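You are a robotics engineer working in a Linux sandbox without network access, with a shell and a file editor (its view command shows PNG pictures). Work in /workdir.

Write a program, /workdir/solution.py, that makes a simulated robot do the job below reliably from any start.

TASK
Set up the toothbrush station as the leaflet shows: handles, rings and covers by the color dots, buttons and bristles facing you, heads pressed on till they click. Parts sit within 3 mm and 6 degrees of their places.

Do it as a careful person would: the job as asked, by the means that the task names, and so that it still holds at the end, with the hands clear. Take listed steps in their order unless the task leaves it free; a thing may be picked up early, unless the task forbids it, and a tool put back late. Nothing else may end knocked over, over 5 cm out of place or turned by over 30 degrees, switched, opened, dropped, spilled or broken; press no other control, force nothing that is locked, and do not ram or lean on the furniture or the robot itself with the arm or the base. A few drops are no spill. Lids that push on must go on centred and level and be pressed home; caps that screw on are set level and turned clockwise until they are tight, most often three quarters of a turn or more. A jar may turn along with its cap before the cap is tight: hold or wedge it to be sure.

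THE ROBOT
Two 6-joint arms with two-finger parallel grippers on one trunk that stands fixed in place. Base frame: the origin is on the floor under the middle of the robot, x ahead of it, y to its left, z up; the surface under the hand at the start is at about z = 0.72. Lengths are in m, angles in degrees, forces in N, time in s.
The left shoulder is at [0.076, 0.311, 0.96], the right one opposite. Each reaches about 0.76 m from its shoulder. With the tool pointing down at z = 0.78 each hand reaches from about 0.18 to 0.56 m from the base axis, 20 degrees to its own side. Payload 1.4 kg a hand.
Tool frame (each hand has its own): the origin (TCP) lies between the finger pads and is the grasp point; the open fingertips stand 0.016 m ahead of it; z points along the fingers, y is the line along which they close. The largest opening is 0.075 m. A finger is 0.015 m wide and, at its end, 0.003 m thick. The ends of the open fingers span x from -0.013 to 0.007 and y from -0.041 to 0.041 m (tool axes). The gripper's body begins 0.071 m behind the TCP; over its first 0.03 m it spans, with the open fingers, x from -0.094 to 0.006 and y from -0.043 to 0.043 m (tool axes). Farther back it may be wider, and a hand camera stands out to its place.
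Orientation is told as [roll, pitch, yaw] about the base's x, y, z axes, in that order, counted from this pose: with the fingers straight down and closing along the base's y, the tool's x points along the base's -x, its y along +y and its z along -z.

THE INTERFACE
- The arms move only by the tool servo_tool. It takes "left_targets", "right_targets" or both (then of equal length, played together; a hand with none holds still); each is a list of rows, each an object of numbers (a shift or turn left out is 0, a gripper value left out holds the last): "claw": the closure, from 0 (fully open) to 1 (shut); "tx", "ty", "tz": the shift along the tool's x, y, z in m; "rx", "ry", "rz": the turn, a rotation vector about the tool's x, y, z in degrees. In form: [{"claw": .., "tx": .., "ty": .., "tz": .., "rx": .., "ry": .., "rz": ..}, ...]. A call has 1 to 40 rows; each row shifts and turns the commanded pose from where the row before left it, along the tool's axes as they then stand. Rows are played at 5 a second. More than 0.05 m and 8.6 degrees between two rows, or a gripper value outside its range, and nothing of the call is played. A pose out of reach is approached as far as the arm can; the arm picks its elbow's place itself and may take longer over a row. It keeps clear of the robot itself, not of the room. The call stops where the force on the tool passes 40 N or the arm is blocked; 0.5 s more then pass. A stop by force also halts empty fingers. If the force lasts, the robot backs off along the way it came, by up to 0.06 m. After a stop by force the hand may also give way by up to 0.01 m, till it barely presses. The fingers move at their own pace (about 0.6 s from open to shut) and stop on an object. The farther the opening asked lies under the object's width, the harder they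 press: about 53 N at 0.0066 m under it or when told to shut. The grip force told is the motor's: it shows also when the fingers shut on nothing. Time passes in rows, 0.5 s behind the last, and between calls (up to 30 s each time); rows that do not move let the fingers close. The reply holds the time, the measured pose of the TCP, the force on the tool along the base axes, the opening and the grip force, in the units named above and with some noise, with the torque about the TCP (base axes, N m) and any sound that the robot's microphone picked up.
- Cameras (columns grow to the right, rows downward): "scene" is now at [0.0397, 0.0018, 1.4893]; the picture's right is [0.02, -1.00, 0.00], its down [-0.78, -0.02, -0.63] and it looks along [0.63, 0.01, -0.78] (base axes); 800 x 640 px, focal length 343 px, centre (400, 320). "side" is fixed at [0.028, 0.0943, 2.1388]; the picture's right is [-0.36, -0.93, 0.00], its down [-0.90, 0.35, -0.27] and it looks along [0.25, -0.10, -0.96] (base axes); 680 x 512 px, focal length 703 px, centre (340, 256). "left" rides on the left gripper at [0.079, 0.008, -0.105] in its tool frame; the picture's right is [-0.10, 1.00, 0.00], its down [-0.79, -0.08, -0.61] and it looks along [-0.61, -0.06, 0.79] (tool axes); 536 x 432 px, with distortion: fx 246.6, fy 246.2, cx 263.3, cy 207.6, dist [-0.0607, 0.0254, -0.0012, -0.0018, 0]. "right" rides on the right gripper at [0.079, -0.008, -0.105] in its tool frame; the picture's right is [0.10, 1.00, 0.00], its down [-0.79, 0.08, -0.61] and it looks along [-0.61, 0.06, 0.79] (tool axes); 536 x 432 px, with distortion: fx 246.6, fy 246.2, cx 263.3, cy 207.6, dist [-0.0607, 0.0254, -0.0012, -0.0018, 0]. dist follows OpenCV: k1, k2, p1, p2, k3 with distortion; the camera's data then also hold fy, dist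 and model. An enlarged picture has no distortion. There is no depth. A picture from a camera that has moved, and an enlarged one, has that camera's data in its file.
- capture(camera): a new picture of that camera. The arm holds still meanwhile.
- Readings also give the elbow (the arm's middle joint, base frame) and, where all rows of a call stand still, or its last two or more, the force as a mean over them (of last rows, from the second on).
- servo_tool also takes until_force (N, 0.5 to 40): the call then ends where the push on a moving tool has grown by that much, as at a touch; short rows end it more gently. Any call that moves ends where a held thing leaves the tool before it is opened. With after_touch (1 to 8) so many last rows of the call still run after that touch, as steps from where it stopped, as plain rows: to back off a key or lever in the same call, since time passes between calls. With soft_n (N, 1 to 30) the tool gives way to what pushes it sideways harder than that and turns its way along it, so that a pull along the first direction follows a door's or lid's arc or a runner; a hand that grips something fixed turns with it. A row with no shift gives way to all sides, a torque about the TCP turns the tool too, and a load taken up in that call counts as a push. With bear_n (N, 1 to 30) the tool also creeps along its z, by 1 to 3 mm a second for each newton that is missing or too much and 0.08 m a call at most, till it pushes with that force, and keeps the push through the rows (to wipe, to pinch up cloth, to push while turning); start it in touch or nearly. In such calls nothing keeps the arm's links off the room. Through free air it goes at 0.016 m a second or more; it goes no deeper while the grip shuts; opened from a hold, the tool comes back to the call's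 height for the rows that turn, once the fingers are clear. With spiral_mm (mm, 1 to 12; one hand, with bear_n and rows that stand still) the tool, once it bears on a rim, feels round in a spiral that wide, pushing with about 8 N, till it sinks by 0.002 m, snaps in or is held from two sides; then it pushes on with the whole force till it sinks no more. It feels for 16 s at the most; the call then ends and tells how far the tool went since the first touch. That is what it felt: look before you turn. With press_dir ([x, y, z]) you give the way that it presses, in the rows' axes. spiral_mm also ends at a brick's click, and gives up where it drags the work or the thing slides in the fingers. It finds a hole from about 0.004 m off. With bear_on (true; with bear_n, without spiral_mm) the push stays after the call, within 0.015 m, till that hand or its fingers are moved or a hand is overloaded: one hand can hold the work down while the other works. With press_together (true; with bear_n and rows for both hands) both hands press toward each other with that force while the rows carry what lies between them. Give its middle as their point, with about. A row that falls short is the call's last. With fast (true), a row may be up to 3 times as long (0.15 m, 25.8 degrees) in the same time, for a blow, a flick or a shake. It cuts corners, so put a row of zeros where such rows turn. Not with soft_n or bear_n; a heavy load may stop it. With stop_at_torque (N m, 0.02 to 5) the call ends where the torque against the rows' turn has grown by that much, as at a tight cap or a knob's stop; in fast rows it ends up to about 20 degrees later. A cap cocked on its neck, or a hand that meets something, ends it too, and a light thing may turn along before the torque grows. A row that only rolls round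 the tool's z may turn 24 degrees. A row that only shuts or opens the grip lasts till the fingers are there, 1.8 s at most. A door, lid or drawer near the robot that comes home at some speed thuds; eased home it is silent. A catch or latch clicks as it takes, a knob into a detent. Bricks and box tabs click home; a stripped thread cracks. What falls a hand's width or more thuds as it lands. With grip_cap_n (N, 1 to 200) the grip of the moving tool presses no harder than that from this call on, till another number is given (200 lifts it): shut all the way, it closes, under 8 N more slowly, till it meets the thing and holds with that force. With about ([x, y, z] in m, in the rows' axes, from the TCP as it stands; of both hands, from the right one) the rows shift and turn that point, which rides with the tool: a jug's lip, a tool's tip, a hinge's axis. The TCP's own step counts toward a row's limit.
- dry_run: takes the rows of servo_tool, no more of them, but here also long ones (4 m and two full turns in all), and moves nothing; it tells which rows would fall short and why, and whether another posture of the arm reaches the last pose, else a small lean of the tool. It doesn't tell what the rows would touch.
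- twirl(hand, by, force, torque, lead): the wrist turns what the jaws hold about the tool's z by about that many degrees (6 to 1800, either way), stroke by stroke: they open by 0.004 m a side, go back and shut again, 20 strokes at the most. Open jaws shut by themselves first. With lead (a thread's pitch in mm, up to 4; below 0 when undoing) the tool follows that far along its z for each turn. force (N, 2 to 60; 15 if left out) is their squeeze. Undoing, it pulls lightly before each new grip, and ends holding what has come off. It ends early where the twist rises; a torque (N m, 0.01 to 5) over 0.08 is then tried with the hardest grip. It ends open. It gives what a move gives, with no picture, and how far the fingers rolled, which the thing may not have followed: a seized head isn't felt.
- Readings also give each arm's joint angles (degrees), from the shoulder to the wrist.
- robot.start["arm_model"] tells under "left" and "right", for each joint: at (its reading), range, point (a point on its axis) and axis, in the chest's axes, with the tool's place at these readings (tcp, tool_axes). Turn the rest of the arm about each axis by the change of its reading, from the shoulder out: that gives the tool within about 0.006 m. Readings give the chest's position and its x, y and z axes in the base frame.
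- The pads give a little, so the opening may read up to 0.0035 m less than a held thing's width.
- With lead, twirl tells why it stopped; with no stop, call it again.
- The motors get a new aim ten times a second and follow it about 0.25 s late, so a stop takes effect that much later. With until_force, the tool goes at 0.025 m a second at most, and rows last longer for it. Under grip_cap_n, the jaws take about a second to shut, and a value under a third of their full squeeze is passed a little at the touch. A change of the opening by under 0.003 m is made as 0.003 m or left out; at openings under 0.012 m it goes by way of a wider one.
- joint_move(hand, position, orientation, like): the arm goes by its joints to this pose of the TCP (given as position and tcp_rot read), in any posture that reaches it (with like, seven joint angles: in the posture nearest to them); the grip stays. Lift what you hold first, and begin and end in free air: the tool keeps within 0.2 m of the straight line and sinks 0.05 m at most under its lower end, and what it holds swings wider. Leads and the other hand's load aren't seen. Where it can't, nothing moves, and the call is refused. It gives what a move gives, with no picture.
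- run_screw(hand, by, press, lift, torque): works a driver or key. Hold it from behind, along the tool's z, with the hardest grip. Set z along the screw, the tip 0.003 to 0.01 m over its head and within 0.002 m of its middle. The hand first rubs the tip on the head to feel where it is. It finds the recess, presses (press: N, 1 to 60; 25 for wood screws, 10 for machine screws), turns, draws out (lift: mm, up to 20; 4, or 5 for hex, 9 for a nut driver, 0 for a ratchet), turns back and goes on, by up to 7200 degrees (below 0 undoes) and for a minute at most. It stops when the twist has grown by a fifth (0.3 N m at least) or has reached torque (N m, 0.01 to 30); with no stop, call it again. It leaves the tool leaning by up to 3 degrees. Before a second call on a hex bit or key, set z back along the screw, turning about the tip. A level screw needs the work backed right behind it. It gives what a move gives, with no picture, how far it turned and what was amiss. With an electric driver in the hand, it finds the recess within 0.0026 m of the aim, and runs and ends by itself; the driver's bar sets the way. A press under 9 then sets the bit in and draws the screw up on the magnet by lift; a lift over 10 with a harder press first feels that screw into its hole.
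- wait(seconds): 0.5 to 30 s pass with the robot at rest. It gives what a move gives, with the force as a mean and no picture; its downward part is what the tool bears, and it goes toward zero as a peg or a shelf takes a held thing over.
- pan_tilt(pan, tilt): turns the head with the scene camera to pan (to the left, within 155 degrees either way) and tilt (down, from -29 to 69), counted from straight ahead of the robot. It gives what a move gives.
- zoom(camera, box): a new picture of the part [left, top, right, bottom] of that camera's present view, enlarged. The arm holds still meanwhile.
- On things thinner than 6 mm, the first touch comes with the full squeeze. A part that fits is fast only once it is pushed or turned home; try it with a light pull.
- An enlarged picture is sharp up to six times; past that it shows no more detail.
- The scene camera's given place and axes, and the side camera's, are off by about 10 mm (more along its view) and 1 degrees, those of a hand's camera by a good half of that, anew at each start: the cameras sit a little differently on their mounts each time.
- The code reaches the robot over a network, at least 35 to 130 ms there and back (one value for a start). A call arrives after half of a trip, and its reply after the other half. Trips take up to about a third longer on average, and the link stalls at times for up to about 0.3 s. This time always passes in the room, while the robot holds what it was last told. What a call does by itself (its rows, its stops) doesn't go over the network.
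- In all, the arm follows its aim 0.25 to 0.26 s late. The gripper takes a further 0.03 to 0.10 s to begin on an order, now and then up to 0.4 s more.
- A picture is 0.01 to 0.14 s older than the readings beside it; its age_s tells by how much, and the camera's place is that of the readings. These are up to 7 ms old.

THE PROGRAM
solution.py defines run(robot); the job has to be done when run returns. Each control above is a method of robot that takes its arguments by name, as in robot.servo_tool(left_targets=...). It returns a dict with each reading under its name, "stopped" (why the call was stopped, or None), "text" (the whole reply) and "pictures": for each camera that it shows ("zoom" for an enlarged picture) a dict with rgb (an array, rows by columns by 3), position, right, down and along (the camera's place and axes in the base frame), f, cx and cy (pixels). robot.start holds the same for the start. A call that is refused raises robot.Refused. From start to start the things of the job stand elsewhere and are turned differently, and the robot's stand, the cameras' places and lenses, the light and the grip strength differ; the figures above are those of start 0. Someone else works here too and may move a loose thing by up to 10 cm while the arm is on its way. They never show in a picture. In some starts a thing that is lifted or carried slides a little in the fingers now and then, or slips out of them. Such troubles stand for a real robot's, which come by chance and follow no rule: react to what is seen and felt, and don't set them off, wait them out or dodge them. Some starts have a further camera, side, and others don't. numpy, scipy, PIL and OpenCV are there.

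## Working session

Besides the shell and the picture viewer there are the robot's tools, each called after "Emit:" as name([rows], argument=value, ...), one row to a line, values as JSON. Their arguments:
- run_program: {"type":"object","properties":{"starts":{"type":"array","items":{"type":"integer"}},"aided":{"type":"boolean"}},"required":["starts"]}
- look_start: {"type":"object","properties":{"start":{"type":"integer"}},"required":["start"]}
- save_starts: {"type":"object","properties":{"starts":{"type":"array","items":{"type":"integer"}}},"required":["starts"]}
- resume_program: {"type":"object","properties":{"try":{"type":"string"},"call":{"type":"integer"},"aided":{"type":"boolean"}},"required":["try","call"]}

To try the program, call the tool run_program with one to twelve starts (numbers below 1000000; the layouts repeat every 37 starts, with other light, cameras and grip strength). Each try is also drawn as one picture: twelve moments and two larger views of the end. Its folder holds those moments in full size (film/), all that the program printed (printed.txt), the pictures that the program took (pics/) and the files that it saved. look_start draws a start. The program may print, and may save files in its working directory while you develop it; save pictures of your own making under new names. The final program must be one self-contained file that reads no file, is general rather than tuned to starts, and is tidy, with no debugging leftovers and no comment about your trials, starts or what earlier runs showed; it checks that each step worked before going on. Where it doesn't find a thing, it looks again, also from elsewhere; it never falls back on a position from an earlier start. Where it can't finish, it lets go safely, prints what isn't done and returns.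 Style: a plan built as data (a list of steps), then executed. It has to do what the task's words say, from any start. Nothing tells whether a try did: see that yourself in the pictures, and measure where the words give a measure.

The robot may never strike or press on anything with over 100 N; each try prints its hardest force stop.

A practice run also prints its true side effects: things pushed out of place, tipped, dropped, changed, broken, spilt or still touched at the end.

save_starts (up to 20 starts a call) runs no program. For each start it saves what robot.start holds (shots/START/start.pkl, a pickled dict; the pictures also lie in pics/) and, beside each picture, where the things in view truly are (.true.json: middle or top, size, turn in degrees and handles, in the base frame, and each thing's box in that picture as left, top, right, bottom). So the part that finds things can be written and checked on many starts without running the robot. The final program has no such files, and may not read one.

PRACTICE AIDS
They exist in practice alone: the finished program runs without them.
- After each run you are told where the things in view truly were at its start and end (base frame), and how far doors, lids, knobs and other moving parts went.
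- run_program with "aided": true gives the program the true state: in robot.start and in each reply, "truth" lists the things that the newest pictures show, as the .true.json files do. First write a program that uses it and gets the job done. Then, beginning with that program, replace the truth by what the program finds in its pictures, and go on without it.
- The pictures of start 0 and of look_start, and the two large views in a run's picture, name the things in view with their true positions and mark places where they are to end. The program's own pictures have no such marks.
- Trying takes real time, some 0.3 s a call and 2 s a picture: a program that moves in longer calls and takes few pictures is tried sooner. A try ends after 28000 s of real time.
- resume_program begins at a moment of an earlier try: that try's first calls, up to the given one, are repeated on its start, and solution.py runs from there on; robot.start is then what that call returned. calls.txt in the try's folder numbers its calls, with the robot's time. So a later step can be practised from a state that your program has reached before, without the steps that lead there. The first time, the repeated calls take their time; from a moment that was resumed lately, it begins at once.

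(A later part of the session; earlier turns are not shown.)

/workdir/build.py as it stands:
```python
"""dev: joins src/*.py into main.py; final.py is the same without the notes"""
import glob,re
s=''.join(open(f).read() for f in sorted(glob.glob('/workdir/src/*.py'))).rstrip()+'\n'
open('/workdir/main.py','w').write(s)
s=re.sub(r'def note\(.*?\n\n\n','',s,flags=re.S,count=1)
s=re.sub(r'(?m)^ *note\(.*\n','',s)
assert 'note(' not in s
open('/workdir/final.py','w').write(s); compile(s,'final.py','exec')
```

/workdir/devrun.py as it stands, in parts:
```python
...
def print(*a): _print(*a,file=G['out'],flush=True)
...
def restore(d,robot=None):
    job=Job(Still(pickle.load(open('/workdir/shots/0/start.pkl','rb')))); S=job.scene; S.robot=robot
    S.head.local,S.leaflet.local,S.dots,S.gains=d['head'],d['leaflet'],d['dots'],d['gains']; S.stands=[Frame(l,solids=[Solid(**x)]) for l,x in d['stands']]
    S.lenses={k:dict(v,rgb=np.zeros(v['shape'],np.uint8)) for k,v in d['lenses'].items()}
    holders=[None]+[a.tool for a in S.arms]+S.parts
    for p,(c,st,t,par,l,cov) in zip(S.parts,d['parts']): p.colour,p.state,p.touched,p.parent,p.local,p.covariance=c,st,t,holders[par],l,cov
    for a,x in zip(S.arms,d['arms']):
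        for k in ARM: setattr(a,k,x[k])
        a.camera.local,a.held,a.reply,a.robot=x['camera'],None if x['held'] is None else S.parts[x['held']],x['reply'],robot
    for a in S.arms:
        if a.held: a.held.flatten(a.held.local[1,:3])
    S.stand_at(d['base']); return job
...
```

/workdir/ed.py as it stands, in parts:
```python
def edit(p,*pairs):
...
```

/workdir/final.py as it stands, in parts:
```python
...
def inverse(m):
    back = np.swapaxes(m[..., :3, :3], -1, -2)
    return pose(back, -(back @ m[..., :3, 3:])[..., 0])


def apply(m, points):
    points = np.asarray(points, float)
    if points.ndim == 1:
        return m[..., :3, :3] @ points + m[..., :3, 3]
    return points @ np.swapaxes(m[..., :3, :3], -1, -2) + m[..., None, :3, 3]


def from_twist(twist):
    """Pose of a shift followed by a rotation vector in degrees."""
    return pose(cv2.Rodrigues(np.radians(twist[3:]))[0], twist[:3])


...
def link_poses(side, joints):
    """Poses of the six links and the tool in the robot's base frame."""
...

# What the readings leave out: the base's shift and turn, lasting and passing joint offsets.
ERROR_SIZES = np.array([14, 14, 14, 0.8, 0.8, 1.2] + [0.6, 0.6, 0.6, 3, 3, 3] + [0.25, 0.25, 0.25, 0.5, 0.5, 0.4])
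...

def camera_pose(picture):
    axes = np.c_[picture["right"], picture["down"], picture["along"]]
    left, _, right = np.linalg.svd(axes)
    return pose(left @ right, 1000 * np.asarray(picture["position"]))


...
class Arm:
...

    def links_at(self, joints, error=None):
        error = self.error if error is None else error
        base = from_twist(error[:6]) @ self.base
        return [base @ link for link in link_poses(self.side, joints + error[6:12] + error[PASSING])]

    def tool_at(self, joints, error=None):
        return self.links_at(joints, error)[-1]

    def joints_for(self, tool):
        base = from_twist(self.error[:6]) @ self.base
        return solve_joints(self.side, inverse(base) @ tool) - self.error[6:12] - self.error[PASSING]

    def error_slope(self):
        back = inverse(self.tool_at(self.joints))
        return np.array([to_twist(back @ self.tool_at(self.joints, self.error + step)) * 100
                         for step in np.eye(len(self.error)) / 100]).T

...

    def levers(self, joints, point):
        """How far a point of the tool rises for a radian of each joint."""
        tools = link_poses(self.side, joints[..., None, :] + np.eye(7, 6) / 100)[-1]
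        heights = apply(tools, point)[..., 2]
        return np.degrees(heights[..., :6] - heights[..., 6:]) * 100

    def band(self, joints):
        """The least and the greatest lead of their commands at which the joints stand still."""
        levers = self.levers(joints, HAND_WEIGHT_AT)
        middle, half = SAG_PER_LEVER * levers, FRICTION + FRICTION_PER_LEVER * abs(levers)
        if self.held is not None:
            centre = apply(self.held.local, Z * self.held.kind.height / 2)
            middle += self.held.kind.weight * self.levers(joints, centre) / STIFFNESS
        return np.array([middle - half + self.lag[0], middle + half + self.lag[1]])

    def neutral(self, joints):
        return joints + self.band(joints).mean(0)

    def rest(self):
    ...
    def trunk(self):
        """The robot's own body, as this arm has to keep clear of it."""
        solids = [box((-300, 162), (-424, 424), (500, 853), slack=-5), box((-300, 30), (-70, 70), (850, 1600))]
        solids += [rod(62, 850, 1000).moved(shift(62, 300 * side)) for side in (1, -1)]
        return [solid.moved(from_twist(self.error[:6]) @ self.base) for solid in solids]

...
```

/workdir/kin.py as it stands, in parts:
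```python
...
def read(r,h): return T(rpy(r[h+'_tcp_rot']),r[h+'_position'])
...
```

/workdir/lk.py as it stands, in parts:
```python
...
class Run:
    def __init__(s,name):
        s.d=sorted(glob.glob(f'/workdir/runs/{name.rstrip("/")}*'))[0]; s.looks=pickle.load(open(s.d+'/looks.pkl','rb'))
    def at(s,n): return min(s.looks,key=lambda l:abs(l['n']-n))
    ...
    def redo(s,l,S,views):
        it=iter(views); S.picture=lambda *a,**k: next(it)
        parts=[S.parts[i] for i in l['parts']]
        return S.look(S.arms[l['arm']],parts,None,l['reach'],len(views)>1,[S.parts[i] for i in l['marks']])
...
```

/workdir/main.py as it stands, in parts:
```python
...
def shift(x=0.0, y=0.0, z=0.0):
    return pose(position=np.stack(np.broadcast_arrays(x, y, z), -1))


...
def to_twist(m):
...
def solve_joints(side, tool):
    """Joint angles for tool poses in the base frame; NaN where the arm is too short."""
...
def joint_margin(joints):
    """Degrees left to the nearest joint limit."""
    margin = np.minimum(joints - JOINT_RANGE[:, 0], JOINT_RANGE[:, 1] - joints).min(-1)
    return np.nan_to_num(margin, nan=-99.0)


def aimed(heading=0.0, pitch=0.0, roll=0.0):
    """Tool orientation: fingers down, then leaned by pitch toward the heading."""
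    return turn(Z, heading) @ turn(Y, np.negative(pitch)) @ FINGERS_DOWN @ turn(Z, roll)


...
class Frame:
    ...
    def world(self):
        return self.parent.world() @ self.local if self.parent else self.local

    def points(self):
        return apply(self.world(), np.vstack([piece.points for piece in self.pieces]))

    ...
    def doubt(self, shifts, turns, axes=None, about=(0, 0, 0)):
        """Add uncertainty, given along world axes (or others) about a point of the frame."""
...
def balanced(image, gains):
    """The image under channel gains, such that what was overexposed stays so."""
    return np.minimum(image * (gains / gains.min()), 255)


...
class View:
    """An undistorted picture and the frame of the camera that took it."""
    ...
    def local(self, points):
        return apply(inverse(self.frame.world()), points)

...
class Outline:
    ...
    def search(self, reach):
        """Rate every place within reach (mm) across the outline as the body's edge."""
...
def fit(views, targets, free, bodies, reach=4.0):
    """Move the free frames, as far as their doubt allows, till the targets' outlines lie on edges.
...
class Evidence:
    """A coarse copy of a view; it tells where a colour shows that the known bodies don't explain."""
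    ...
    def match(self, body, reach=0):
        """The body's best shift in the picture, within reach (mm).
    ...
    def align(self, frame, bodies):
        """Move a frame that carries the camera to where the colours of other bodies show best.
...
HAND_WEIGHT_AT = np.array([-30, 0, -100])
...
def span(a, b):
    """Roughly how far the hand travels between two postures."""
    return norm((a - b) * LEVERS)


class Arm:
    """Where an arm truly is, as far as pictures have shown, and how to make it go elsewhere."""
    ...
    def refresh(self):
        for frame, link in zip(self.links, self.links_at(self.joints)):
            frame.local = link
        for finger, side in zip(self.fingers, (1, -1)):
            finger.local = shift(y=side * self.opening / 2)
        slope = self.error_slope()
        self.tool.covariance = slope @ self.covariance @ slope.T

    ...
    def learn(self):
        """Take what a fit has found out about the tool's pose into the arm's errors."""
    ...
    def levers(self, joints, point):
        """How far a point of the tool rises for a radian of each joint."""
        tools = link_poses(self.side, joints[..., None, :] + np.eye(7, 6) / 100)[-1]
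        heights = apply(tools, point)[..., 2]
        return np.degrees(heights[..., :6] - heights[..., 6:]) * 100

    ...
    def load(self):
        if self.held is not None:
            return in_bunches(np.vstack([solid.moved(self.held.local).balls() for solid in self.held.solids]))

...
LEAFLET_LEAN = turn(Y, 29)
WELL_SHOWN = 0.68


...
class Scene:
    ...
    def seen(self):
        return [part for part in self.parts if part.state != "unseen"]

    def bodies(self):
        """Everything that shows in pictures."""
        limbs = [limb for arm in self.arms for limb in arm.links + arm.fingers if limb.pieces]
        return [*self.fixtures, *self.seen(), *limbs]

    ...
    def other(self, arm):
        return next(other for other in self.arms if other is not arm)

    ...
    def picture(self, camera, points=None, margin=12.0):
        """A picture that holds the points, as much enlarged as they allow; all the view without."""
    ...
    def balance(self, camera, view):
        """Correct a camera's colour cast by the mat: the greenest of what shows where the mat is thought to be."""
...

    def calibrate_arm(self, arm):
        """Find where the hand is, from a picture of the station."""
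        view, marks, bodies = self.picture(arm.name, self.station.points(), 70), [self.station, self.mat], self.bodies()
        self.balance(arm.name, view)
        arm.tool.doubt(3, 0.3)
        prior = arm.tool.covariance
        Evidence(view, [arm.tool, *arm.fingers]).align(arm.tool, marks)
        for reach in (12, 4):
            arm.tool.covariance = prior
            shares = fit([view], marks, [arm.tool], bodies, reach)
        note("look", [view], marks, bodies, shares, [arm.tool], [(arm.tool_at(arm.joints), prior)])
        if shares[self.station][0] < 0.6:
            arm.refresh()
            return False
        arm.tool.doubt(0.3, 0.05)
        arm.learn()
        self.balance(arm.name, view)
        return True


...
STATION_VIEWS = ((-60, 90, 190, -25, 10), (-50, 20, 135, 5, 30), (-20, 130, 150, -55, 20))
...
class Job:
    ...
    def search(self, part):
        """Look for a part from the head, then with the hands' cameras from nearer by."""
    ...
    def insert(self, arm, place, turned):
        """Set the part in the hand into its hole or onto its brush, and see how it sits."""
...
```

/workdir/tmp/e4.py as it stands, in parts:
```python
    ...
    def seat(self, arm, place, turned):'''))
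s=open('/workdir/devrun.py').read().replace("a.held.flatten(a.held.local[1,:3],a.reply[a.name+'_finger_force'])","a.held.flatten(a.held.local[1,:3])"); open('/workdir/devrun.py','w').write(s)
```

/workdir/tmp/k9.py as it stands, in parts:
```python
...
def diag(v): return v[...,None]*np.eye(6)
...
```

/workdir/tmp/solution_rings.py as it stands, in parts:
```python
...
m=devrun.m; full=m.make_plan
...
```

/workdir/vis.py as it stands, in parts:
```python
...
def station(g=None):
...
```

View /workdir/tmp/a.png

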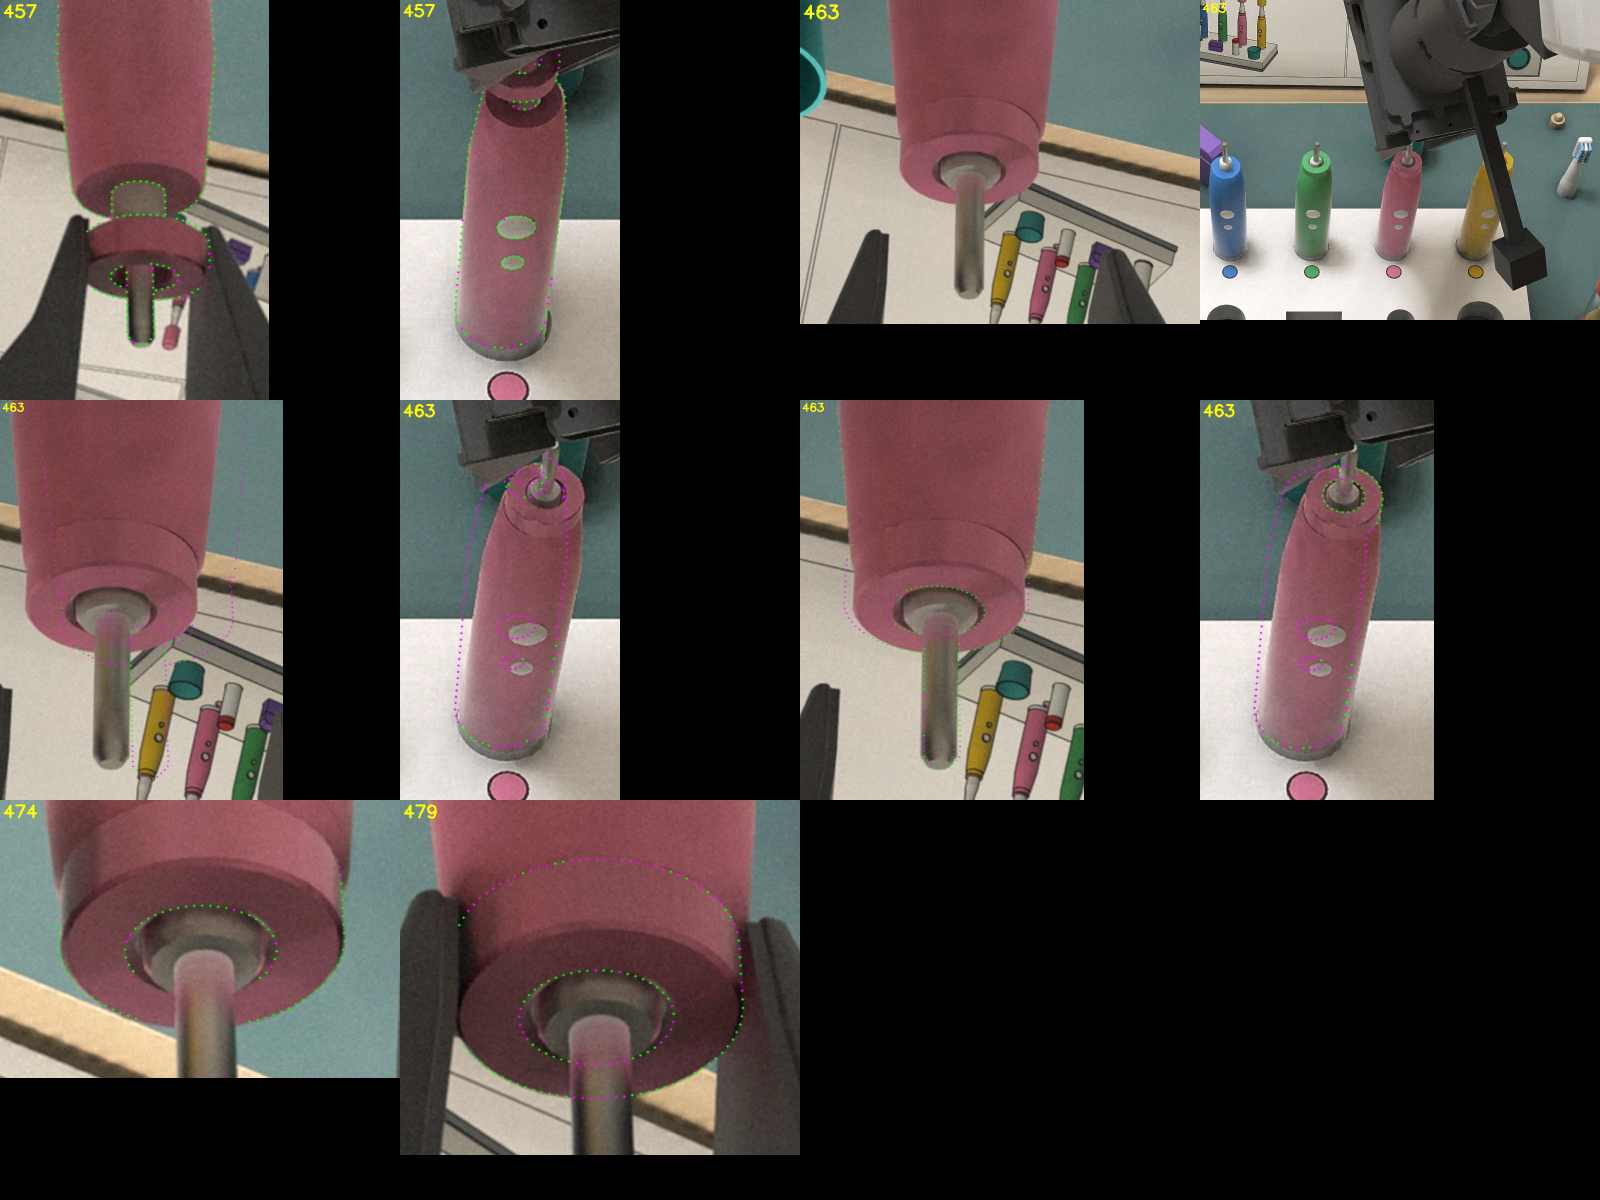

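```bash
cd /workdir && sed -n '/^class Frame/,$p' src/20_pieces.py; sed -n '/def align/,/^    def /p' src/45_seeking.py; cat > tmp/t3.py <<'EOF'
import sys,re; sys.path.insert(0,'/workdir')
from lk import *
import main as m
m.note=lambda *a:0
np.set_printoptions(suppress=True,linewidth=200,precision=1)
B={}
for d in sorted(glob.glob('/workdir/runs/0[123]*')):
    try: t=open(d+'/log.txt').read(3000)
    except OSError: continue
    g=re.search(r'base \[(.*?)\]',t)
    if g: B[int(d.split('start')[1])%37]=np.array(g[1].split(),float)
A=np.array(list(B.values())); print(len(B),A.min(0),A.max(0))
for view in (*STATION_VIEWS,(-40,110,130,-20,-15),(-60,130,130,-25,-15),(-40,120,140,-10,-12),(-50,140,140,-35,-15),(-70,90,140,-15,-15)):
    out=[]
    for x,y in [(380,0),(460,140),(460,-140),(360,140),(360,-140),(470,0)]:
        tool=shift(x,y,765)@shift(*view[:3])@aimed(*view[3:]); j=solve_joints(1,tool)
        class a: side=1
        lev=Arm.levers(a,j,HAND_WEIGHT_AT); cam=tool@shift(79,8,-105); d=tool[:3,:3]@np.array([-.61,-.06,.79]); hit=cam[:3,3]+d*(765-cam[2,3])/d[2]
        out.append('m%.0f e%.0f l%.0f/%.0f'%(joint_margin(j),j[2],lev[3],lev[4]))
    print(view,out,(hit-(x,y,765)).round())
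EOF
python -W ignore tmp/t3.py
```

```text
class Frame:
    """A pose relative to a parent, how sure it is, and the pieces and solids that ride on it."""

    def __init__(self, local=np.eye(4), parent=None, pieces=(), solids=()):
        self.local, self.parent = local.copy(), parent
        self.pieces, self.solids = list(pieces), list(solids)
        self.covariance = np.zeros((6, 6))

    def chain(self):
        return [self] + (self.parent.chain() if self.parent else [])

    def world(self):
        return self.parent.world() @ self.local if self.parent else self.local

    def points(self):
        return apply(self.world(), np.vstack([piece.points for piece in self.pieces]))

    def placed_solids(self):
        return [solid.moved(self.world()) for solid in self.solids]

    def attach(self, parent):
        world = self.world()
        self.parent = parent
        self.local = inverse(parent.world()) @ world if parent else world

    def doubt(self, shifts, turns, axes=None, about=(0, 0, 0)):
        """Add uncertainty, given along world axes (or others) about a point of the frame."""
        axes = np.eye(3) if axes is None else axes[:3, :3]
        back = self.world()[:3, :3].T @ axes
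        lever = np.radians(np.cross(about, back.T).T)
        spread = np.block([[back, lever], [np.zeros((3, 3)), back]])
        spread = spread * np.r_[np.broadcast_to(shifts, 3), np.broadcast_to(turns, 3)]
        self.covariance = self.covariance + spread @ spread.T

    def reset(self, local, shifts, turns, **where):
        self.local, self.covariance = local.copy(), np.zeros((6, 6))
        self.doubt(shifts, turns, **where)


    def align(self, frame, bodies):
        """Move a frame that carries the camera to where the colours of other bodies show best.

        Poses are drawn from its doubt, then ever closer about the best of them.
        """
        view, start, random = self.view, frame.local, np.random.default_rng(0)
        grid = np.linspace(-0.25, 1.25, 70)
        pixels = corners(grid, grid, (0,))[:, :2] * view.size
        depth, colours = first_hits(view, pixels, bodies)
        points = view.frame.world()[:3, 3] + view.rays(pixels[colours >= 0]) * depth[colours >= 0, None]
        kinds, index, counts = np.unique(colours[colours >= 0], return_inverse=True, return_counts=True)
        maps = np.array([cv2.GaussianBlur(self.surplus(kind), (0, 0), 2) for kind in kinds])

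        def score(twist):
            frame.local = start @ from_twist(twist)
            spots = view.project(points)
            column, row = np.clip(spots, 0, view.size - 1).astype(int).T
            weights = view.contains(spots) * (self.known[row, column] < 0) / np.sqrt(counts[index])
            return weights @ maps[index, row, column] / (weights.sum() + 10)

        mean, spread = np.zeros(6), 2 * frame.covariance
        for _ in range(12):
            best = np.array(sorted(random.multivariate_normal(mean, spread, 200), key=score)[-25:])
            mean, spread = best.mean(0), 0.3 * spread + np.cov(best.T)
        frame.local = start @ from_twist(mean)

    def seeds(self, part, count):
27 [291.8 -75.9 736.1   0.    0.   -1. ] [457.3 136.2 784.1   0.    0.    1.2]
(-60, 90, 190, -25, 10) ['m25 e94 l-10/-1', 'm25 e90 l-10/1', 'm-99 enan lnan/nan', 'm27 e113 l-10/0', 'm15 e62 l-9/-1', 'm18 e69 l-11/-0'] [124. -15.   0.]
(-50, 20, 135, 5, 30) ['m47 e104 l-34/17', 'm59 e114 l-51/9', 'm15 e27 l-32/17', 'm43 e132 l-46/12', 'm26 e62 l-22/19', 'm46 e87 l-41/14'] [284.  28.   0.]
(-20, 130, 150, -55, 20) ['m44 e109 l-31/-4', 'm36 e96 l-22/-7', 'm31 e61 l-34/-2', 'm40 e121 l-22/-7', 'm42 e90 l-35/-1', 'm37 e85 l-30/-5'] [104. -76.   0.]
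(-40, 110, 130, -20, -15) ['m7 e73 l49/-6', 'm2 e61 l49/5', 'm-99 enan lnan/nan', 'm16 e98 l49/4', 'm-99 enan lnan/nan', 'm-99 enan lnan/nan'] [10. 83.  0.]
(-60, 130, 130, -25, -15) ['m11 e83 l50/-3', 'm7 e73 l48/8', 'm-99 enan lnan/nan', 'm19 e106 l49/7', 'm-3 e48 l46/-11', 'm-6 e44 l50/-0'] [-13.  99.   0.]
(-40, 120, 140, -10, -12) ['m11 e79 l41/-9', 'm4 e64 l43/1', 'm-99 enan lnan/nan', 'm17 e100 l43/0', 'm-2 e45 l35/-15', 'm-11 e30 l42/-6'] [26. 99.  0.]
(-50, 140, 140, -35, -15) ['m8 e80 l50/2', 'm6 e70 l45/13', 'm-99 enan lnan/nan', 'm17 e104 l46/12', 'm-8 e42 l49/-6', 'm-10 e38 l49/5'] [-6. 98.  0.]
(-70, 90, 140, -15, -15) ['m8 e78 l47/-10', 'm5 e71 l50/1', 'm-99 enan lnan/nan', 'm16 e104 l50/-1', 'm-10 e32 l41/-17', 'm-12 e33 l48/-7'] [-14.  66.   0.]
```

```bash
cd /workdir && cat > tmp/e2.py <<'EOF'
import sys; sys.path.insert(0,'/workdir')
from ed import edit
edit('50_arm.py',
 (("# What the readings leave out","\n\ndef camera_pose"),'''# What the readings leave out: the base's shift and turn, lasting and passing joint offsets, and the
# wrist's play, which it falls through where the lever of the hand's weight changes sides.
ERROR_SIZES = np.array([[14, 14, 14, 0.8, 0.8, 1.2], [0.6, 0.6, 0.6, 3, 3, 3], [0.25, 0.25, 0.25, 0.5, 0.5, 0.4],
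                        [0, 0, 0, 2, 0.7, 0]]).ravel()
BASE, LASTING, PASSING, PLAY = (slice(first, first + 6) for first in range(0, 24, 6))
TIPPING_LEVERS, TIPPING_SPAN = np.array([0, 0, 0, 8, 0, 0]), 12.0
'''),
 (("    def links_at(self","    def tool_at(self"),'''    def levers(self, joints, point):
        """How far a point of the tool rises for a radian of each joint."""
        *links, tool = link_poses(self.side, joints)
        axes, spot = (-self.side * Z, Y, Y, Y, -self.side * X, -self.side * Z), apply(tool, point)
        return np.stack([np.cross(link[..., :3, :3] @ axis, spot - link[..., :3, 3])[..., 2]
                         for link, axis in zip(links, axes)], -1)

    def offsets(self, joints, error):
        """How far the joints truly are from such readings."""
        tipped = (1 + np.tanh((self.levers(joints, HAND_WEIGHT_AT) - TIPPING_LEVERS) / TIPPING_SPAN)) / 2
        return error[LASTING] + error[PASSING] + error[PLAY] * tipped

    def links_at(self, joints, error=None):
        error = self.error if error is None else error
        base = from_twist(error[BASE]) @ self.base
        return [base @ link for link in link_poses(self.side, joints + self.offsets(joints, error))]

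'''),
 (("    def joints_for(self","    def error_slope"),'''    def joints_for(self, tool):
        true = solve_joints(self.side, inverse(from_twist(self.error[BASE]) @ self.base) @ tool)
        joints = true - self.error[LASTING]
        for _ in range(3):
            joints = true - self.offsets(joints, self.error)
        return joints

'''),
 (('''    def levers(self, joints, point):
        """How far a point of the tool rises for a radian of each joint."""
        tools =''',"    def band(self"),''),
 ("from_twist(self.error[:6]) @ self.base) for solid","from_twist(self.error[BASE]) @ self.base) for solid"))
EOF
cp -r src tmp/src_before_play; python tmp/e2.py && python build.py && grep -n "def levers" final.py; cat ed.py; cat > tmp/t4.py <<'EOF'
import sys,time,importlib.util; sys.path.insert(0,'/workdir')
import numpy as np, main as m
sp=importlib.util.spec_from_file_location('old','/workdir/tmp/final_v2.py'); old=importlib.util.module_from_spec(sp); sys.modules['old']=old; sp.loader.exec_module(old)
J=np.random.uniform(-60,60,(5,6))+[0,30,90,0,90,0]
for side in(1,-1):
    class a: pass
    a.side=side
    print(abs(m.Arm.levers(a,J,m.HAND_WEIGHT_AT)-old.Arm.levers(a,J,m.HAND_WEIGHT_AT)).max(), m.Arm.levers(a,J[0],m.HAND_WEIGHT_AT).shape)
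EOF
python tmp/t4.py
```

```text
1002:    def levers(self, joints, point):
def edit(p,*pairs):
    p='/workdir/src/'+p if '/' not in p else p
    s=open(p).read()
    for a,b in pairs:
        if isinstance(a,tuple):
            assert s.count(a[0])==1,(p,a[0],s.count(a[0])); i=s.index(a[0]); j=s.index(a[1],i) if a[1] else len(s); s=s[:i]+b+s[j:]
        else:
            assert s.count(a)==1,(p,a,s.count(a)); s=s.replace(a,b)
    open(p,'w').write(s)
0.032884459184160164 (6,)
0.032884459184160164 (6,)
```

```bash
cd /workdir && cat > tmp/e3.py <<'EOF'
import sys; sys.path.insert(0,'/workdir')
from ed import edit
edit('60_scene.py',
 (("    def calibrate_arm(self",None),'''    def locate(self, arm, view, marks):
        """Find where a hand is from a wide view of known things; False if the first of them doesn't match."""
        marks = [*marks, self.mat]
        arm.tool.doubt(3, 0.3)
        prior = arm.tool.covariance
        Evidence(view, [arm.tool, *arm.fingers]).align(arm.tool, marks)
        for reach in (12, 4):
            arm.tool.covariance = prior
            shares = fit([view], marks, [arm.tool], self.bodies(), reach)
        note("look", [view], marks, self.bodies(), shares, [arm.tool], [(arm.tool_at(arm.joints), prior)])
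        if shares[marks[0]][0] < 0.6:
            arm.refresh()
            return False
        arm.tool.doubt(*(0.3, 0.05) if marks[0] is self.station else (1, 0.3))
        arm.learn()
        return True

    def calibrate_arm(self, arm):
        """Find where the hand is, and its camera's colour cast, from a picture of the station."""
        view = self.picture(arm.name, self.station.points(), 70)
        self.balance(arm.name, view)
        found = self.locate(arm, view, [self.station])
        if found:
            self.balance(arm.name, view)
        return found

    def get_bearings(self, arm, part):
        """If the wrist may have fallen through its play, find the hand by a part and what lies about it."""
        if np.sqrt(np.trace(arm.tool.covariance[3:, 3:])) > UNSURE_TURN:
            others = [other for other in self.seen() if other is not part and other.state != "held"]
            self.locate(arm, self.picture(arm.name, part.points(), 70), [part, self.station, *others])

'''),
 ("WELL_SHOWN = 0.68\n","WELL_SHOWN, UNSURE_TURN = 0.68, 1.8\n"))
edit('/workdir/devrun.py',("        a.camera.local,a.held,","        if len(a.error)==18: a.error=np.r_[a.error,np.zeros(6)]; c=np.diag(ERROR_SIZES**2); c[:18,:18]=a.covariance; a.covariance=c\n        a.camera.local,a.held,"))
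EOF
python tmp/e3.py; printf '\n' >> src/60_scene.py; tail -c 200 src/60_scene.py | cat -A | tail -5; python build.py; cat > tmp/t5.py <<'EOF'
import sys,re,time; sys.path.insert(0,'/workdir')
from lk import *
import main as m
def note(tag,*a):
    if tag=='look': print('   ',' '.join(f'{str(b)[4:14] if isinstance(b,Part) else "fx"} {s:.2f}/{l:.0f}' for b,(s,l) in a[3].items() if l>15),to_twist(inverse(a[5][0][0])@a[4][0].local))
m.note=note
np.set_printoptions(suppress=True,linewidth=200,precision=1)
for run,n in (('031_start102',52),('031_start65',54),('031_start28',91),('031_start139',56),('030_start102',52),('030_start28',99)):
    R=Run(run); l=R.at(n); job,S,views=R.load(l); a=S.arms[l['arm']]; p=S.parts[l['parts'][0]]
    l2=R.at(n+2); nn,c,f,ctr=l2['views'][1]; v=View(balanced(cv2.imread(f'{R.d}/raw/{nn:04d}.jpg')[...,::-1],S.gains[c]),f,ctr,S.cameras[c])
    S.picture=lambda *a,**k:v
    print(run,np.sqrt(np.diag(a.tool.covariance)),np.sqrt(np.trace(a.tool.covariance[3:,3:]))); t=time.time(); S.get_bearings(a,p); print('   err',a.error[6:],time.time()-t,np.sqrt(np.diag(a.tool.covariance)))
    R.redo(l,S,views)
EOF
python -W ignore tmp/t5.py
```

```text
      others = [other for other in self.seen() if other is not part and other.state != "held"]$
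            self.locate(arm, self.picture(arm.name, part.points(), 70), [part, self.station, *others])$
$
$
031_start102 [9.1 3.8 3.7 0.8 2.2 0.6] 2.3673228734666356
    green hand 0.83/421 fx 1.00/54 pink handl 0.96/421 tube 0.75/141 floss 0.96/143 green cove 0.85/56 pink cover 0.92/115 green head 0.78/179 blue head 0.60/93 fx 0.93/371 [-18.   -4.   -0.3   0.6  -0.4  -0.2]
   err [ 0.5 -0.5  1.  -5.   0.4  2.4 -0.5  0.4 -0.1 -0.1 -0.1 -0.4  0.   0.   0.  -1.1 -0.1  0. ] 1.0743672847747803 [1.  1.  1.  0.3 0.3 0.3]
    green hand 0.83/363 [-0.   0.  -0.1 -0.1  0.2 -0. ]
031_start65 [9.  3.8 3.7 0.8 2.2 0.6] 2.368948515441614
    green hand 0.86/423 fx 1.00/54 pink handl 1.00/408 tube 0.90/139 floss 0.92/143 green cove 1.00/47 pink cover 0.95/59 blue head 0.52/73 green head 0.90/182 fx 0.93/309 [-14.8   0.1   2.7   0.1  -0.3   0.1]
   err [ 0.1 -0.8 -0.2 -2.4  0.2  1.8 -0.6  0.4 -0.1 -0.1  0.2 -0.5  0.   0.   0.  -1.1  0.1  0. ] 1.1838812828063965 [1.  1.  1.  0.3 0.3 0.3]
    green hand 0.96/370 [-0.   0.  -0.  -0.2  0.2  0. ]
031_start28 [9.  3.8 3.7 0.7 2.2 0.6] 2.3673985945743454
    green hand 0.94/386 fx 1.00/38 pink handl 0.96/418 tube 0.97/132 floss 1.00/133 green cove 1.00/54 pink cover 0.85/112 green head 0.80/184 blue head 0.78/158 fx 0.99/372 [-17.7  -3.8  -0.    0.8  -0.   -0. ]
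   err [ 0.7 -0.6  1.3 -4.7  0.5  2.2 -0.7  0.4 -0.2 -0.1 -0.1 -0.6  0.   0.   0.  -0.8 -0.1  0. ] 1.1972980499267578 [1.  1.  1.  0.3 0.3 0.3]
    green hand 0.92/357 [-0.   0.   0.1 -0.   0.2 -0.1]
031_start139 [9.  3.8 3.7 0.8 2.2 0.6] 2.3677590185280146
    green hand 0.93/424 fx 1.00/55 pink handl 0.98/411 tube 0.93/162 floss 1.00/138 green cove 1.00/40 pink cover 0.93/89 blue head 0.65/77 green head 0.83/177 fx 0.90/381 [-16.2  -2.9   2.7   0.4  -0.1   0.1]
   err [ 0.5 -0.7  0.6 -3.8  0.3  2.  -0.6  0.4 -0.1 -0.1  0.  -0.5  0.   0.   0.  -1.   0.   0. ] 1.0751662254333496 [1.  1.  1.  0.3 0.3 0.3]
    green hand 0.95/369 [-0.   0.   0.  -0.2  0.2 -0. ]
030_start102 [9.1 3.8 3.7 0.8 2.2 0.6] 2.3680503544652636
    green hand 0.84/421 fx 1.00/54 pink handl 0.97/422 tube 0.81/141 floss 0.96/143 green cove 0.88/52 pink cover 0.77/108 green head 0.77/179 blue head 0.50/101 fx 0.91/371 [-17.6  -3.6   0.1   0.5  -0.5  -0.2]
   err [ 0.4 -0.4  0.8 -4.8  0.3  2.4 -0.5  0.3 -0.1 -0.1 -0.1 -0.3  0.   0.   0.  -1.2 -0.1  0. ] 1.0935027599334717 [1.  1.  1.  0.3 0.3 0.3]
    green hand 0.85/365 [-0.   0.  -0.1 -0.1  0.2 -0. ]
030_start28 [9.  3.8 3.7 0.8 2.2 0.6] 2.3682427823080987
    green hand 0.94/369 fx 1.00/38 pink handl 0.87/420 tube 0.98/128 floss 0.86/124 green cove 1.00/54 pink cover 0.85/119 green head 0.80/184 blue head 0.61/159 fx 0.99/372 [-18.6  -3.5   0.3   0.9   0.   -0.1]
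   err [ 0.7 -0.7  1.4 -4.4  0.5  2.1 -0.8  0.4 -0.2 -0.1 -0.1 -0.6  0.   0.   0.  -0.8 -0.1  0. ] 1.0926079750061035 [1.  1.  1.  0.3 0.3 0.3]
    green hand 0.93/358 [-0.   0.   0.  -0.   0.1 -0.1]
```

```bash
cd /workdir && cat > tmp/t6.py <<'EOF'
import sys,re,time; sys.path.insert(0,'/workdir')
from lk import *
import main as m
from scipy.optimize import least_squares
m.note=lambda *a:0
np.set_printoptions(suppress=True,linewidth=200,precision=1)
D=[]
def add(tag,S,a):
    true=shift(457,-70,762)@a.tool.world()@a.camera.local@inverse(shift(79,8*a.side,-105)); true[:3,:3]=(a.tool.world())[:3,:3]
    true=shift(457,-70,762)@a.tool.world()
    D.append((tag,a.joints.copy(),true)); e=to_twist(inverse(a.reading)@true)
    print(tag,a.joints.round(),'tool',e,'world',(true-a.reading)[:3,3])
for run,n in (('031_start65',54),('030_start28',99)):
    R=Run(run); l=R.at(n); job,S,views=R.load(l); a=S.arms[l['arm']]; p=S.parts[l['parts'][0]]
    print(run,'base errs',[x.error[:12] for x in S.arms],inverse(S.base)[:3,3])
    l2=R.at(n+2); nn,c,f,ctr=l2['views'][1]; v=View(balanced(cv2.imread(f'{R.d}/raw/{nn:04d}.jpg')[...,::-1],S.gains[c]),f,ctr,S.cameras[c])
    S.picture=lambda *a,**k:v; S.get_bearings(a,p); add(n,S,a)
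    t=open(R.d+'/log.txt').read().splitlines(); prev=None
    for l in R.looks:
        if l['kind']!='look' or l['arm']!=0: continue
        x=[x for x in t if x.split()[0]==str(l['n']) and '  look' in x][-1]; g=re.search(r'st ([\d.]+)/(\d+)',x)
        if not g or float(g[1])<.9 or int(g[2])<230: continue
        j=l['state']['arms'][0]['joints']
        if prev is not None and span(prev,j)<60: continue
        prev=j; job,S,views=R.load(l); R.redo(l,S,views); add(l['n'],S,S.arms[0])
pickle.dump(D,open('tmp/t6.pkl','wb'))
EOF
python -W ignore tmp/t6.py; grep -n "SHOULDER =\|UPPER_ARM\|TOOL =" src/10_geometry.py | head
```

```text
031_start65 base errs [array([-20.4,   6.8,  -8. ,  -0.2,  -0.6,   0.8,  -0. ,  -0.1,  -0.1,  -5.1,  -0.3,   0.8]), array([ 7.5,  8.1, -9.1, -0.1, -0.1,  0. ,  0.1,  0.1,  0.3,  1.4,  0.8, -2.8])] [457.3 -64.1 752.6]
54 [ 3. 66. 47. 83. 87.  1.] tool [-13.6  -0.4   9.    0.7  -6.1  -0.9] world [ 10.6  -1.1 -12.3]
104 [ 44.  46.  82.  18. 122.  30.] tool [ -2.4 -11.9 -15.5   2.4  -4.1  -3.8] world [ -9.7 -12.8  11.4]
123 [ 48.  40.  91.  17. 124.  35.] tool [ -1.8 -12.5 -15.1   2.6  -3.9  -4. ] world [ -9.7 -13.4  10.7]
230 [ 51.  53.  75.  11. 132.  31.] tool [ -3.8 -10.4 -16.8   2.1  -3.6  -4.4] world [-11.9 -11.3  11.6]
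256 [ 55.  48.  87.   6. 133.  34.] tool [ -3.4 -12.  -16.6   2.2  -3.4  -4.5] world [-12.3 -12.5  11.1]
378 [ 49.  54.  54.  29. 104.  11.] tool [ -7.4 -15.  -11.5   1.1  -5.2  -2.4] world [-10.7 -11.7  12.7]
530 [32. 33. 83. 31. 92.  1.] tool [ -6.8 -11.5 -11.5   0.4  -5.7  -1.2] world [-6.3 -9.8 13.2]
535 [32. 32. 92. 19. 92.  1.] tool [ -7.9 -11.1 -11.9   0.4  -5.6  -1.2] world [-6.3 -9.4 14.2]
549 [32. 36. 84. 27. 92.  1.] tool [ -6.8 -11.  -11.2   0.5  -5.6  -1.3] world [-5.9 -9.6 12.9]
030_start28 base errs [array([-20.4,   8.5,  14.6,   0.2,   0.8,   0.4,   0.1,   0.4,   0.8,  -7.6,   0.2,   0.7]), array([14.2,  6.9,  7.6, -0.1, -0.2, -0.1, -0. , -0. ,  0.4,  1.3,  0.8, -2.7])] [464.4 -66.7 769.1]
99 [ 3. 67. 44. 84. 87.  1.] tool [-14.9   0.4   8.8   0.8  -5.6  -0.9] world [ 12.   -0.4 -12.5]
120 [ 48.  47. 108. -41. 130.  10.] tool [-13.9  -6.5 -22.8   1.1  -4.1  -4.4] world [-18.2  -6.5  19.5]
185 [ 54.  51.  98. -36. 135.  11.] tool [-13.3  -7.5 -19.9   1.4  -4.   -4.3] world [-16.7  -6.8  17.5]
329 [ 50.  54.  54.  30. 105.  12.] tool [-12.6 -15.4 -10.4   1.3  -5.9  -2.6] world [ -6.8 -14.7  15.5]
400 [ 23.  17. 137. -19.  84.  -6.] tool [-11.6  -8.6 -14.2  -0.5  -5.8  -0.5] world [-6.1 -6.5 18.2]
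441 [32. 30. 88. 27. 92.  1.] tool [ -8.  -12.1 -11.3   0.6  -5.5  -1.2] world [ -6.  -10.8  13.6]
112:SHOULDER = np.array([60.0, 300.0, 960.0])
113:SHOULDER_OFFSET, UPPER_ARM, FOREARM, ELBOW_OFFSET, WRIST = 20.0, 264.0, 245.0, 60.0, 74.4
114:TOOL = np.array([44.0, 0.0, 165.9])
124:                 shift(z=UPPER_ARM) @ turn(Y, q[2]),
144:    cosine = (out ** 2 + up ** 2 - UPPER_ARM ** 2 - forearm ** 2) / (2 * UPPER_ARM * forearm)
146:    lift = np.arctan2(out, up) - np.arctan2(forearm * np.sin(bend), UPPER_ARM + forearm * np.cos(bend))
```

```bash
cd /workdir && cat > tmp/t7.py <<'EOF'
import sys,re,glob; sys.path.insert(0,'/workdir')
from lk import *
from scipy.optimize import least_squares
np.set_printoptions(suppress=True,linewidth=200,precision=1)
D=pickle.load(open('tmp/t6.pkl','rb'))
names=['bx','by','bz','brx','bry','brz']+[f'j{i}' for i in range(1,7)]+['tx','ty','tz','trx','try','trz']+[f'g{i}' for i in range(1,7)]
def model(p,j): return from_twist(p[:6])@link_poses(1,j+p[6:12]+p[18:24]*(j-[0,45,90,0,90,0])/100)[-1]@from_twist(p[12:18])
def tryit(free):
    idx=[names.index(f) for f in free]
    def res(x):
        p=np.zeros(24); p[idx]=x
        return np.r_[np.concatenate([to_twist(inverse(model(p,j))@T)*[1,1,1,3,3,3] for _,j,T in D]),x*0.03]
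    r=least_squares(res,np.zeros(len(idx))); print('rms %.2f'%np.sqrt(np.mean(r.fun[:6*len(D)]**2)),dict(zip(free,r.x.round(1).tolist())))
J=[f'j{i}' for i in range(1,7)]
tryit(J); tryit(names[:3]+J[3:]); tryit(names[:3]+J); tryit(names[:3]+J+['tx','tz']); tryit(J+['tx','ty','tz']);tryit(J+['tx','ty','tz','trx','try']); tryit(J+['g2','g3','g4']); tryit(names[:3]+J+['g2','g3','g4'])
for d in sorted(glob.glob('/workdir/runs/02[4678]*')):
    try: l=pickle.load(open(d+'/looks.pkl','rb'))[-1]
    except Exception: continue
    A=l['state']['arms']; print(d[14:],A[0]['error'][:3]-A[1]['error'][:3],A[0]['error'][6:10],A[1]['error'][6:10])
EOF
python -W ignore tmp/t7.py
```

```text
rms 3.03 {'j1': 1.4, 'j2': -3.6, 'j3': 6.1, 'j4': -7.9, 'j5': 0.7, 'j6': 1.9}
rms 2.01 {'bx': -22.0, 'by': 3.7, 'bz': 0.4, 'j4': -6.0, 'j5': -0.4, 'j6': 0.9}
rms 1.75 {'bx': -15.9, 'by': 6.3, 'bz': 5.7, 'j1': 0.7, 'j2': -0.1, 'j3': 1.5, 'j4': -7.1, 'j5': 0.1, 'j6': 1.4}
rms 1.21 {'bx': -21.2, 'by': -1.0, 'bz': -10.5, 'j1': -0.4, 'j2': -0.6, 'j3': 0.8, 'j4': -5.9, 'j5': -0.6, 'j6': 0.7, 'tx': -7.7, 'tz': -8.3}
rms 2.56 {'j1': 1.1, 'j2': -2.1, 'j3': 4.7, 'j4': -8.1, 'j5': 0.4, 'j6': 1.7, 'tx': 1.4, 'ty': 0.6, 'tz': -8.4}
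rms 2.51 {'j1': 1.1, 'j2': -2.1, 'j3': 4.5, 'j4': -7.5, 'j5': -0.7, 'j6': 1.8, 'tx': -0.6, 'ty': 3.3, 'tz': -7.9, 'trx': -1.0, 'try': -0.8}
rms 2.37 {'j1': 1.5, 'j2': -3.9, 'j3': 6.1, 'j4': -7.2, 'j5': 0.7, 'j6': 2.1, 'g2': 3.2, 'g3': -1.0, 'g4': -1.8}
rms 1.40 {'bx': -15.3, 'by': 4.2, 'bz': 0.6, 'j1': 0.6, 'j2': -1.1, 'j3': 1.7, 'j4': -5.9, 'j5': 0.1, 'j6': 1.5, 'g2': 1.3, 'g3': -0.6, 'g4': -1.9}
024_start10 [ 1.6  4.8 -1.8] [-0.2  0.6 -0.4  1. ] [-0.2  0.3  0.2 -0.1]
024_start12 [-22.6  -2.4   7.2] [-0.1  0.5  0.2 -4.6] [-0.   0.3  0.5  1.4]
024_start13 [-7.3 -3.2  1.9] [-0.   0.2 -0.  -1.6] [ 0.1 -0.   0.  -0. ]
024_start14 [-13.2   8.7   4.1] [ 0.   0.5  0.2 -0.4] [-0.6  0.4  0.6  2.9]
024_start5 [20.8  1.1 -5.9] [-0.5  0.6 -0.3  3.7] [ 0.3  0.6  0.4 -2.7]
024_start8 [ 26.9  -8.  -15.1] [ 0.1  0.  -0.3  5.7] [-0.1  0.8  0.5 -3.6]
026_start15 [-17.7   1.7  -2.4] [ 0.2 -0.2  0.   1.5] [-0.3  0.7  0.3  4.9]
026_start16 [-21.5  -1.6   6.3] [ 0.5  0.3  0.5 -5.2] [-0.1  0.6 -0.2  1.1]
026_start17 [14.7  7.5 -3.9] [ 0.1  0.5 -0.1  2.7] [-0.3  0.5  0.2 -0.5]
026_start18 [ 6.   4.5 -3.6] [-0.1  0.6 -0.   2.7] [-0.3  0.4  0.4 -0.2]
026_start19 [-14.2  -7.3   3.8] [ 0.3  0.7 -0.2  0.1] [-0.2  0.4  0.   3.6]
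026_start50 [-6.6 -1.6  3.5] [ 0.1  0.3 -0.  -1.7] [ 0.2 -0.1  0.   0. ]
027_start20 [-8.1  4.8  4.8] [-0.2  0.8  0.1 -0.8] [-0.   0.2  0.4  2.3]
027_start21 [-9.2  3.4 -0.4] [0.1 0.1 0.1 2.5] [-0.4  0.4  0.3  3. ]
027_start22 [-11.3  -0.9   0.5] [0.  0.7 0.  1.3] [0.1 0.5 0.5 1. ]
027_start23 [2.9 7.5 0.1] [ 0.   0.4  0.3 -0.9] [-0.1  0.2  0.4 -2.1]
027_start25 [5.  3.3 1.1] [-0.1  0.5  0.1  1.7] [-0.1  0.3  0.3  1.2]
028_start24 [-7.8 -1.7 -0.1] [-0.   0.   0.1 -1.2] [0.1 0.3 0.3 0.9]
028_start41 [-21.8  -3.4   2.3] [ 0.2  0.   0.3 -1. ] [-0.2  0.2  0.6  3.7]
028_start44 [ 0.4 -1.6  3.9] [0.1 0.9 0.5 1.2] [0.  0.  0.5 1.2]
028_start55 [ 4.6  4.8 -5.6] [-0.2  0.2  0.1  2.7] [-0.1  0.3  0.4 -0.3]
028_start60 [0.9 7.  2.8] [-0.2  0.6  0.2 -0.9] [ 0.   0.   0.3 -1.9]
028_start62 [ 3.6  3.2 -0.9] [-0.3  0.3  0.   1.9] [0.  0.3 0.3 1.1]
```

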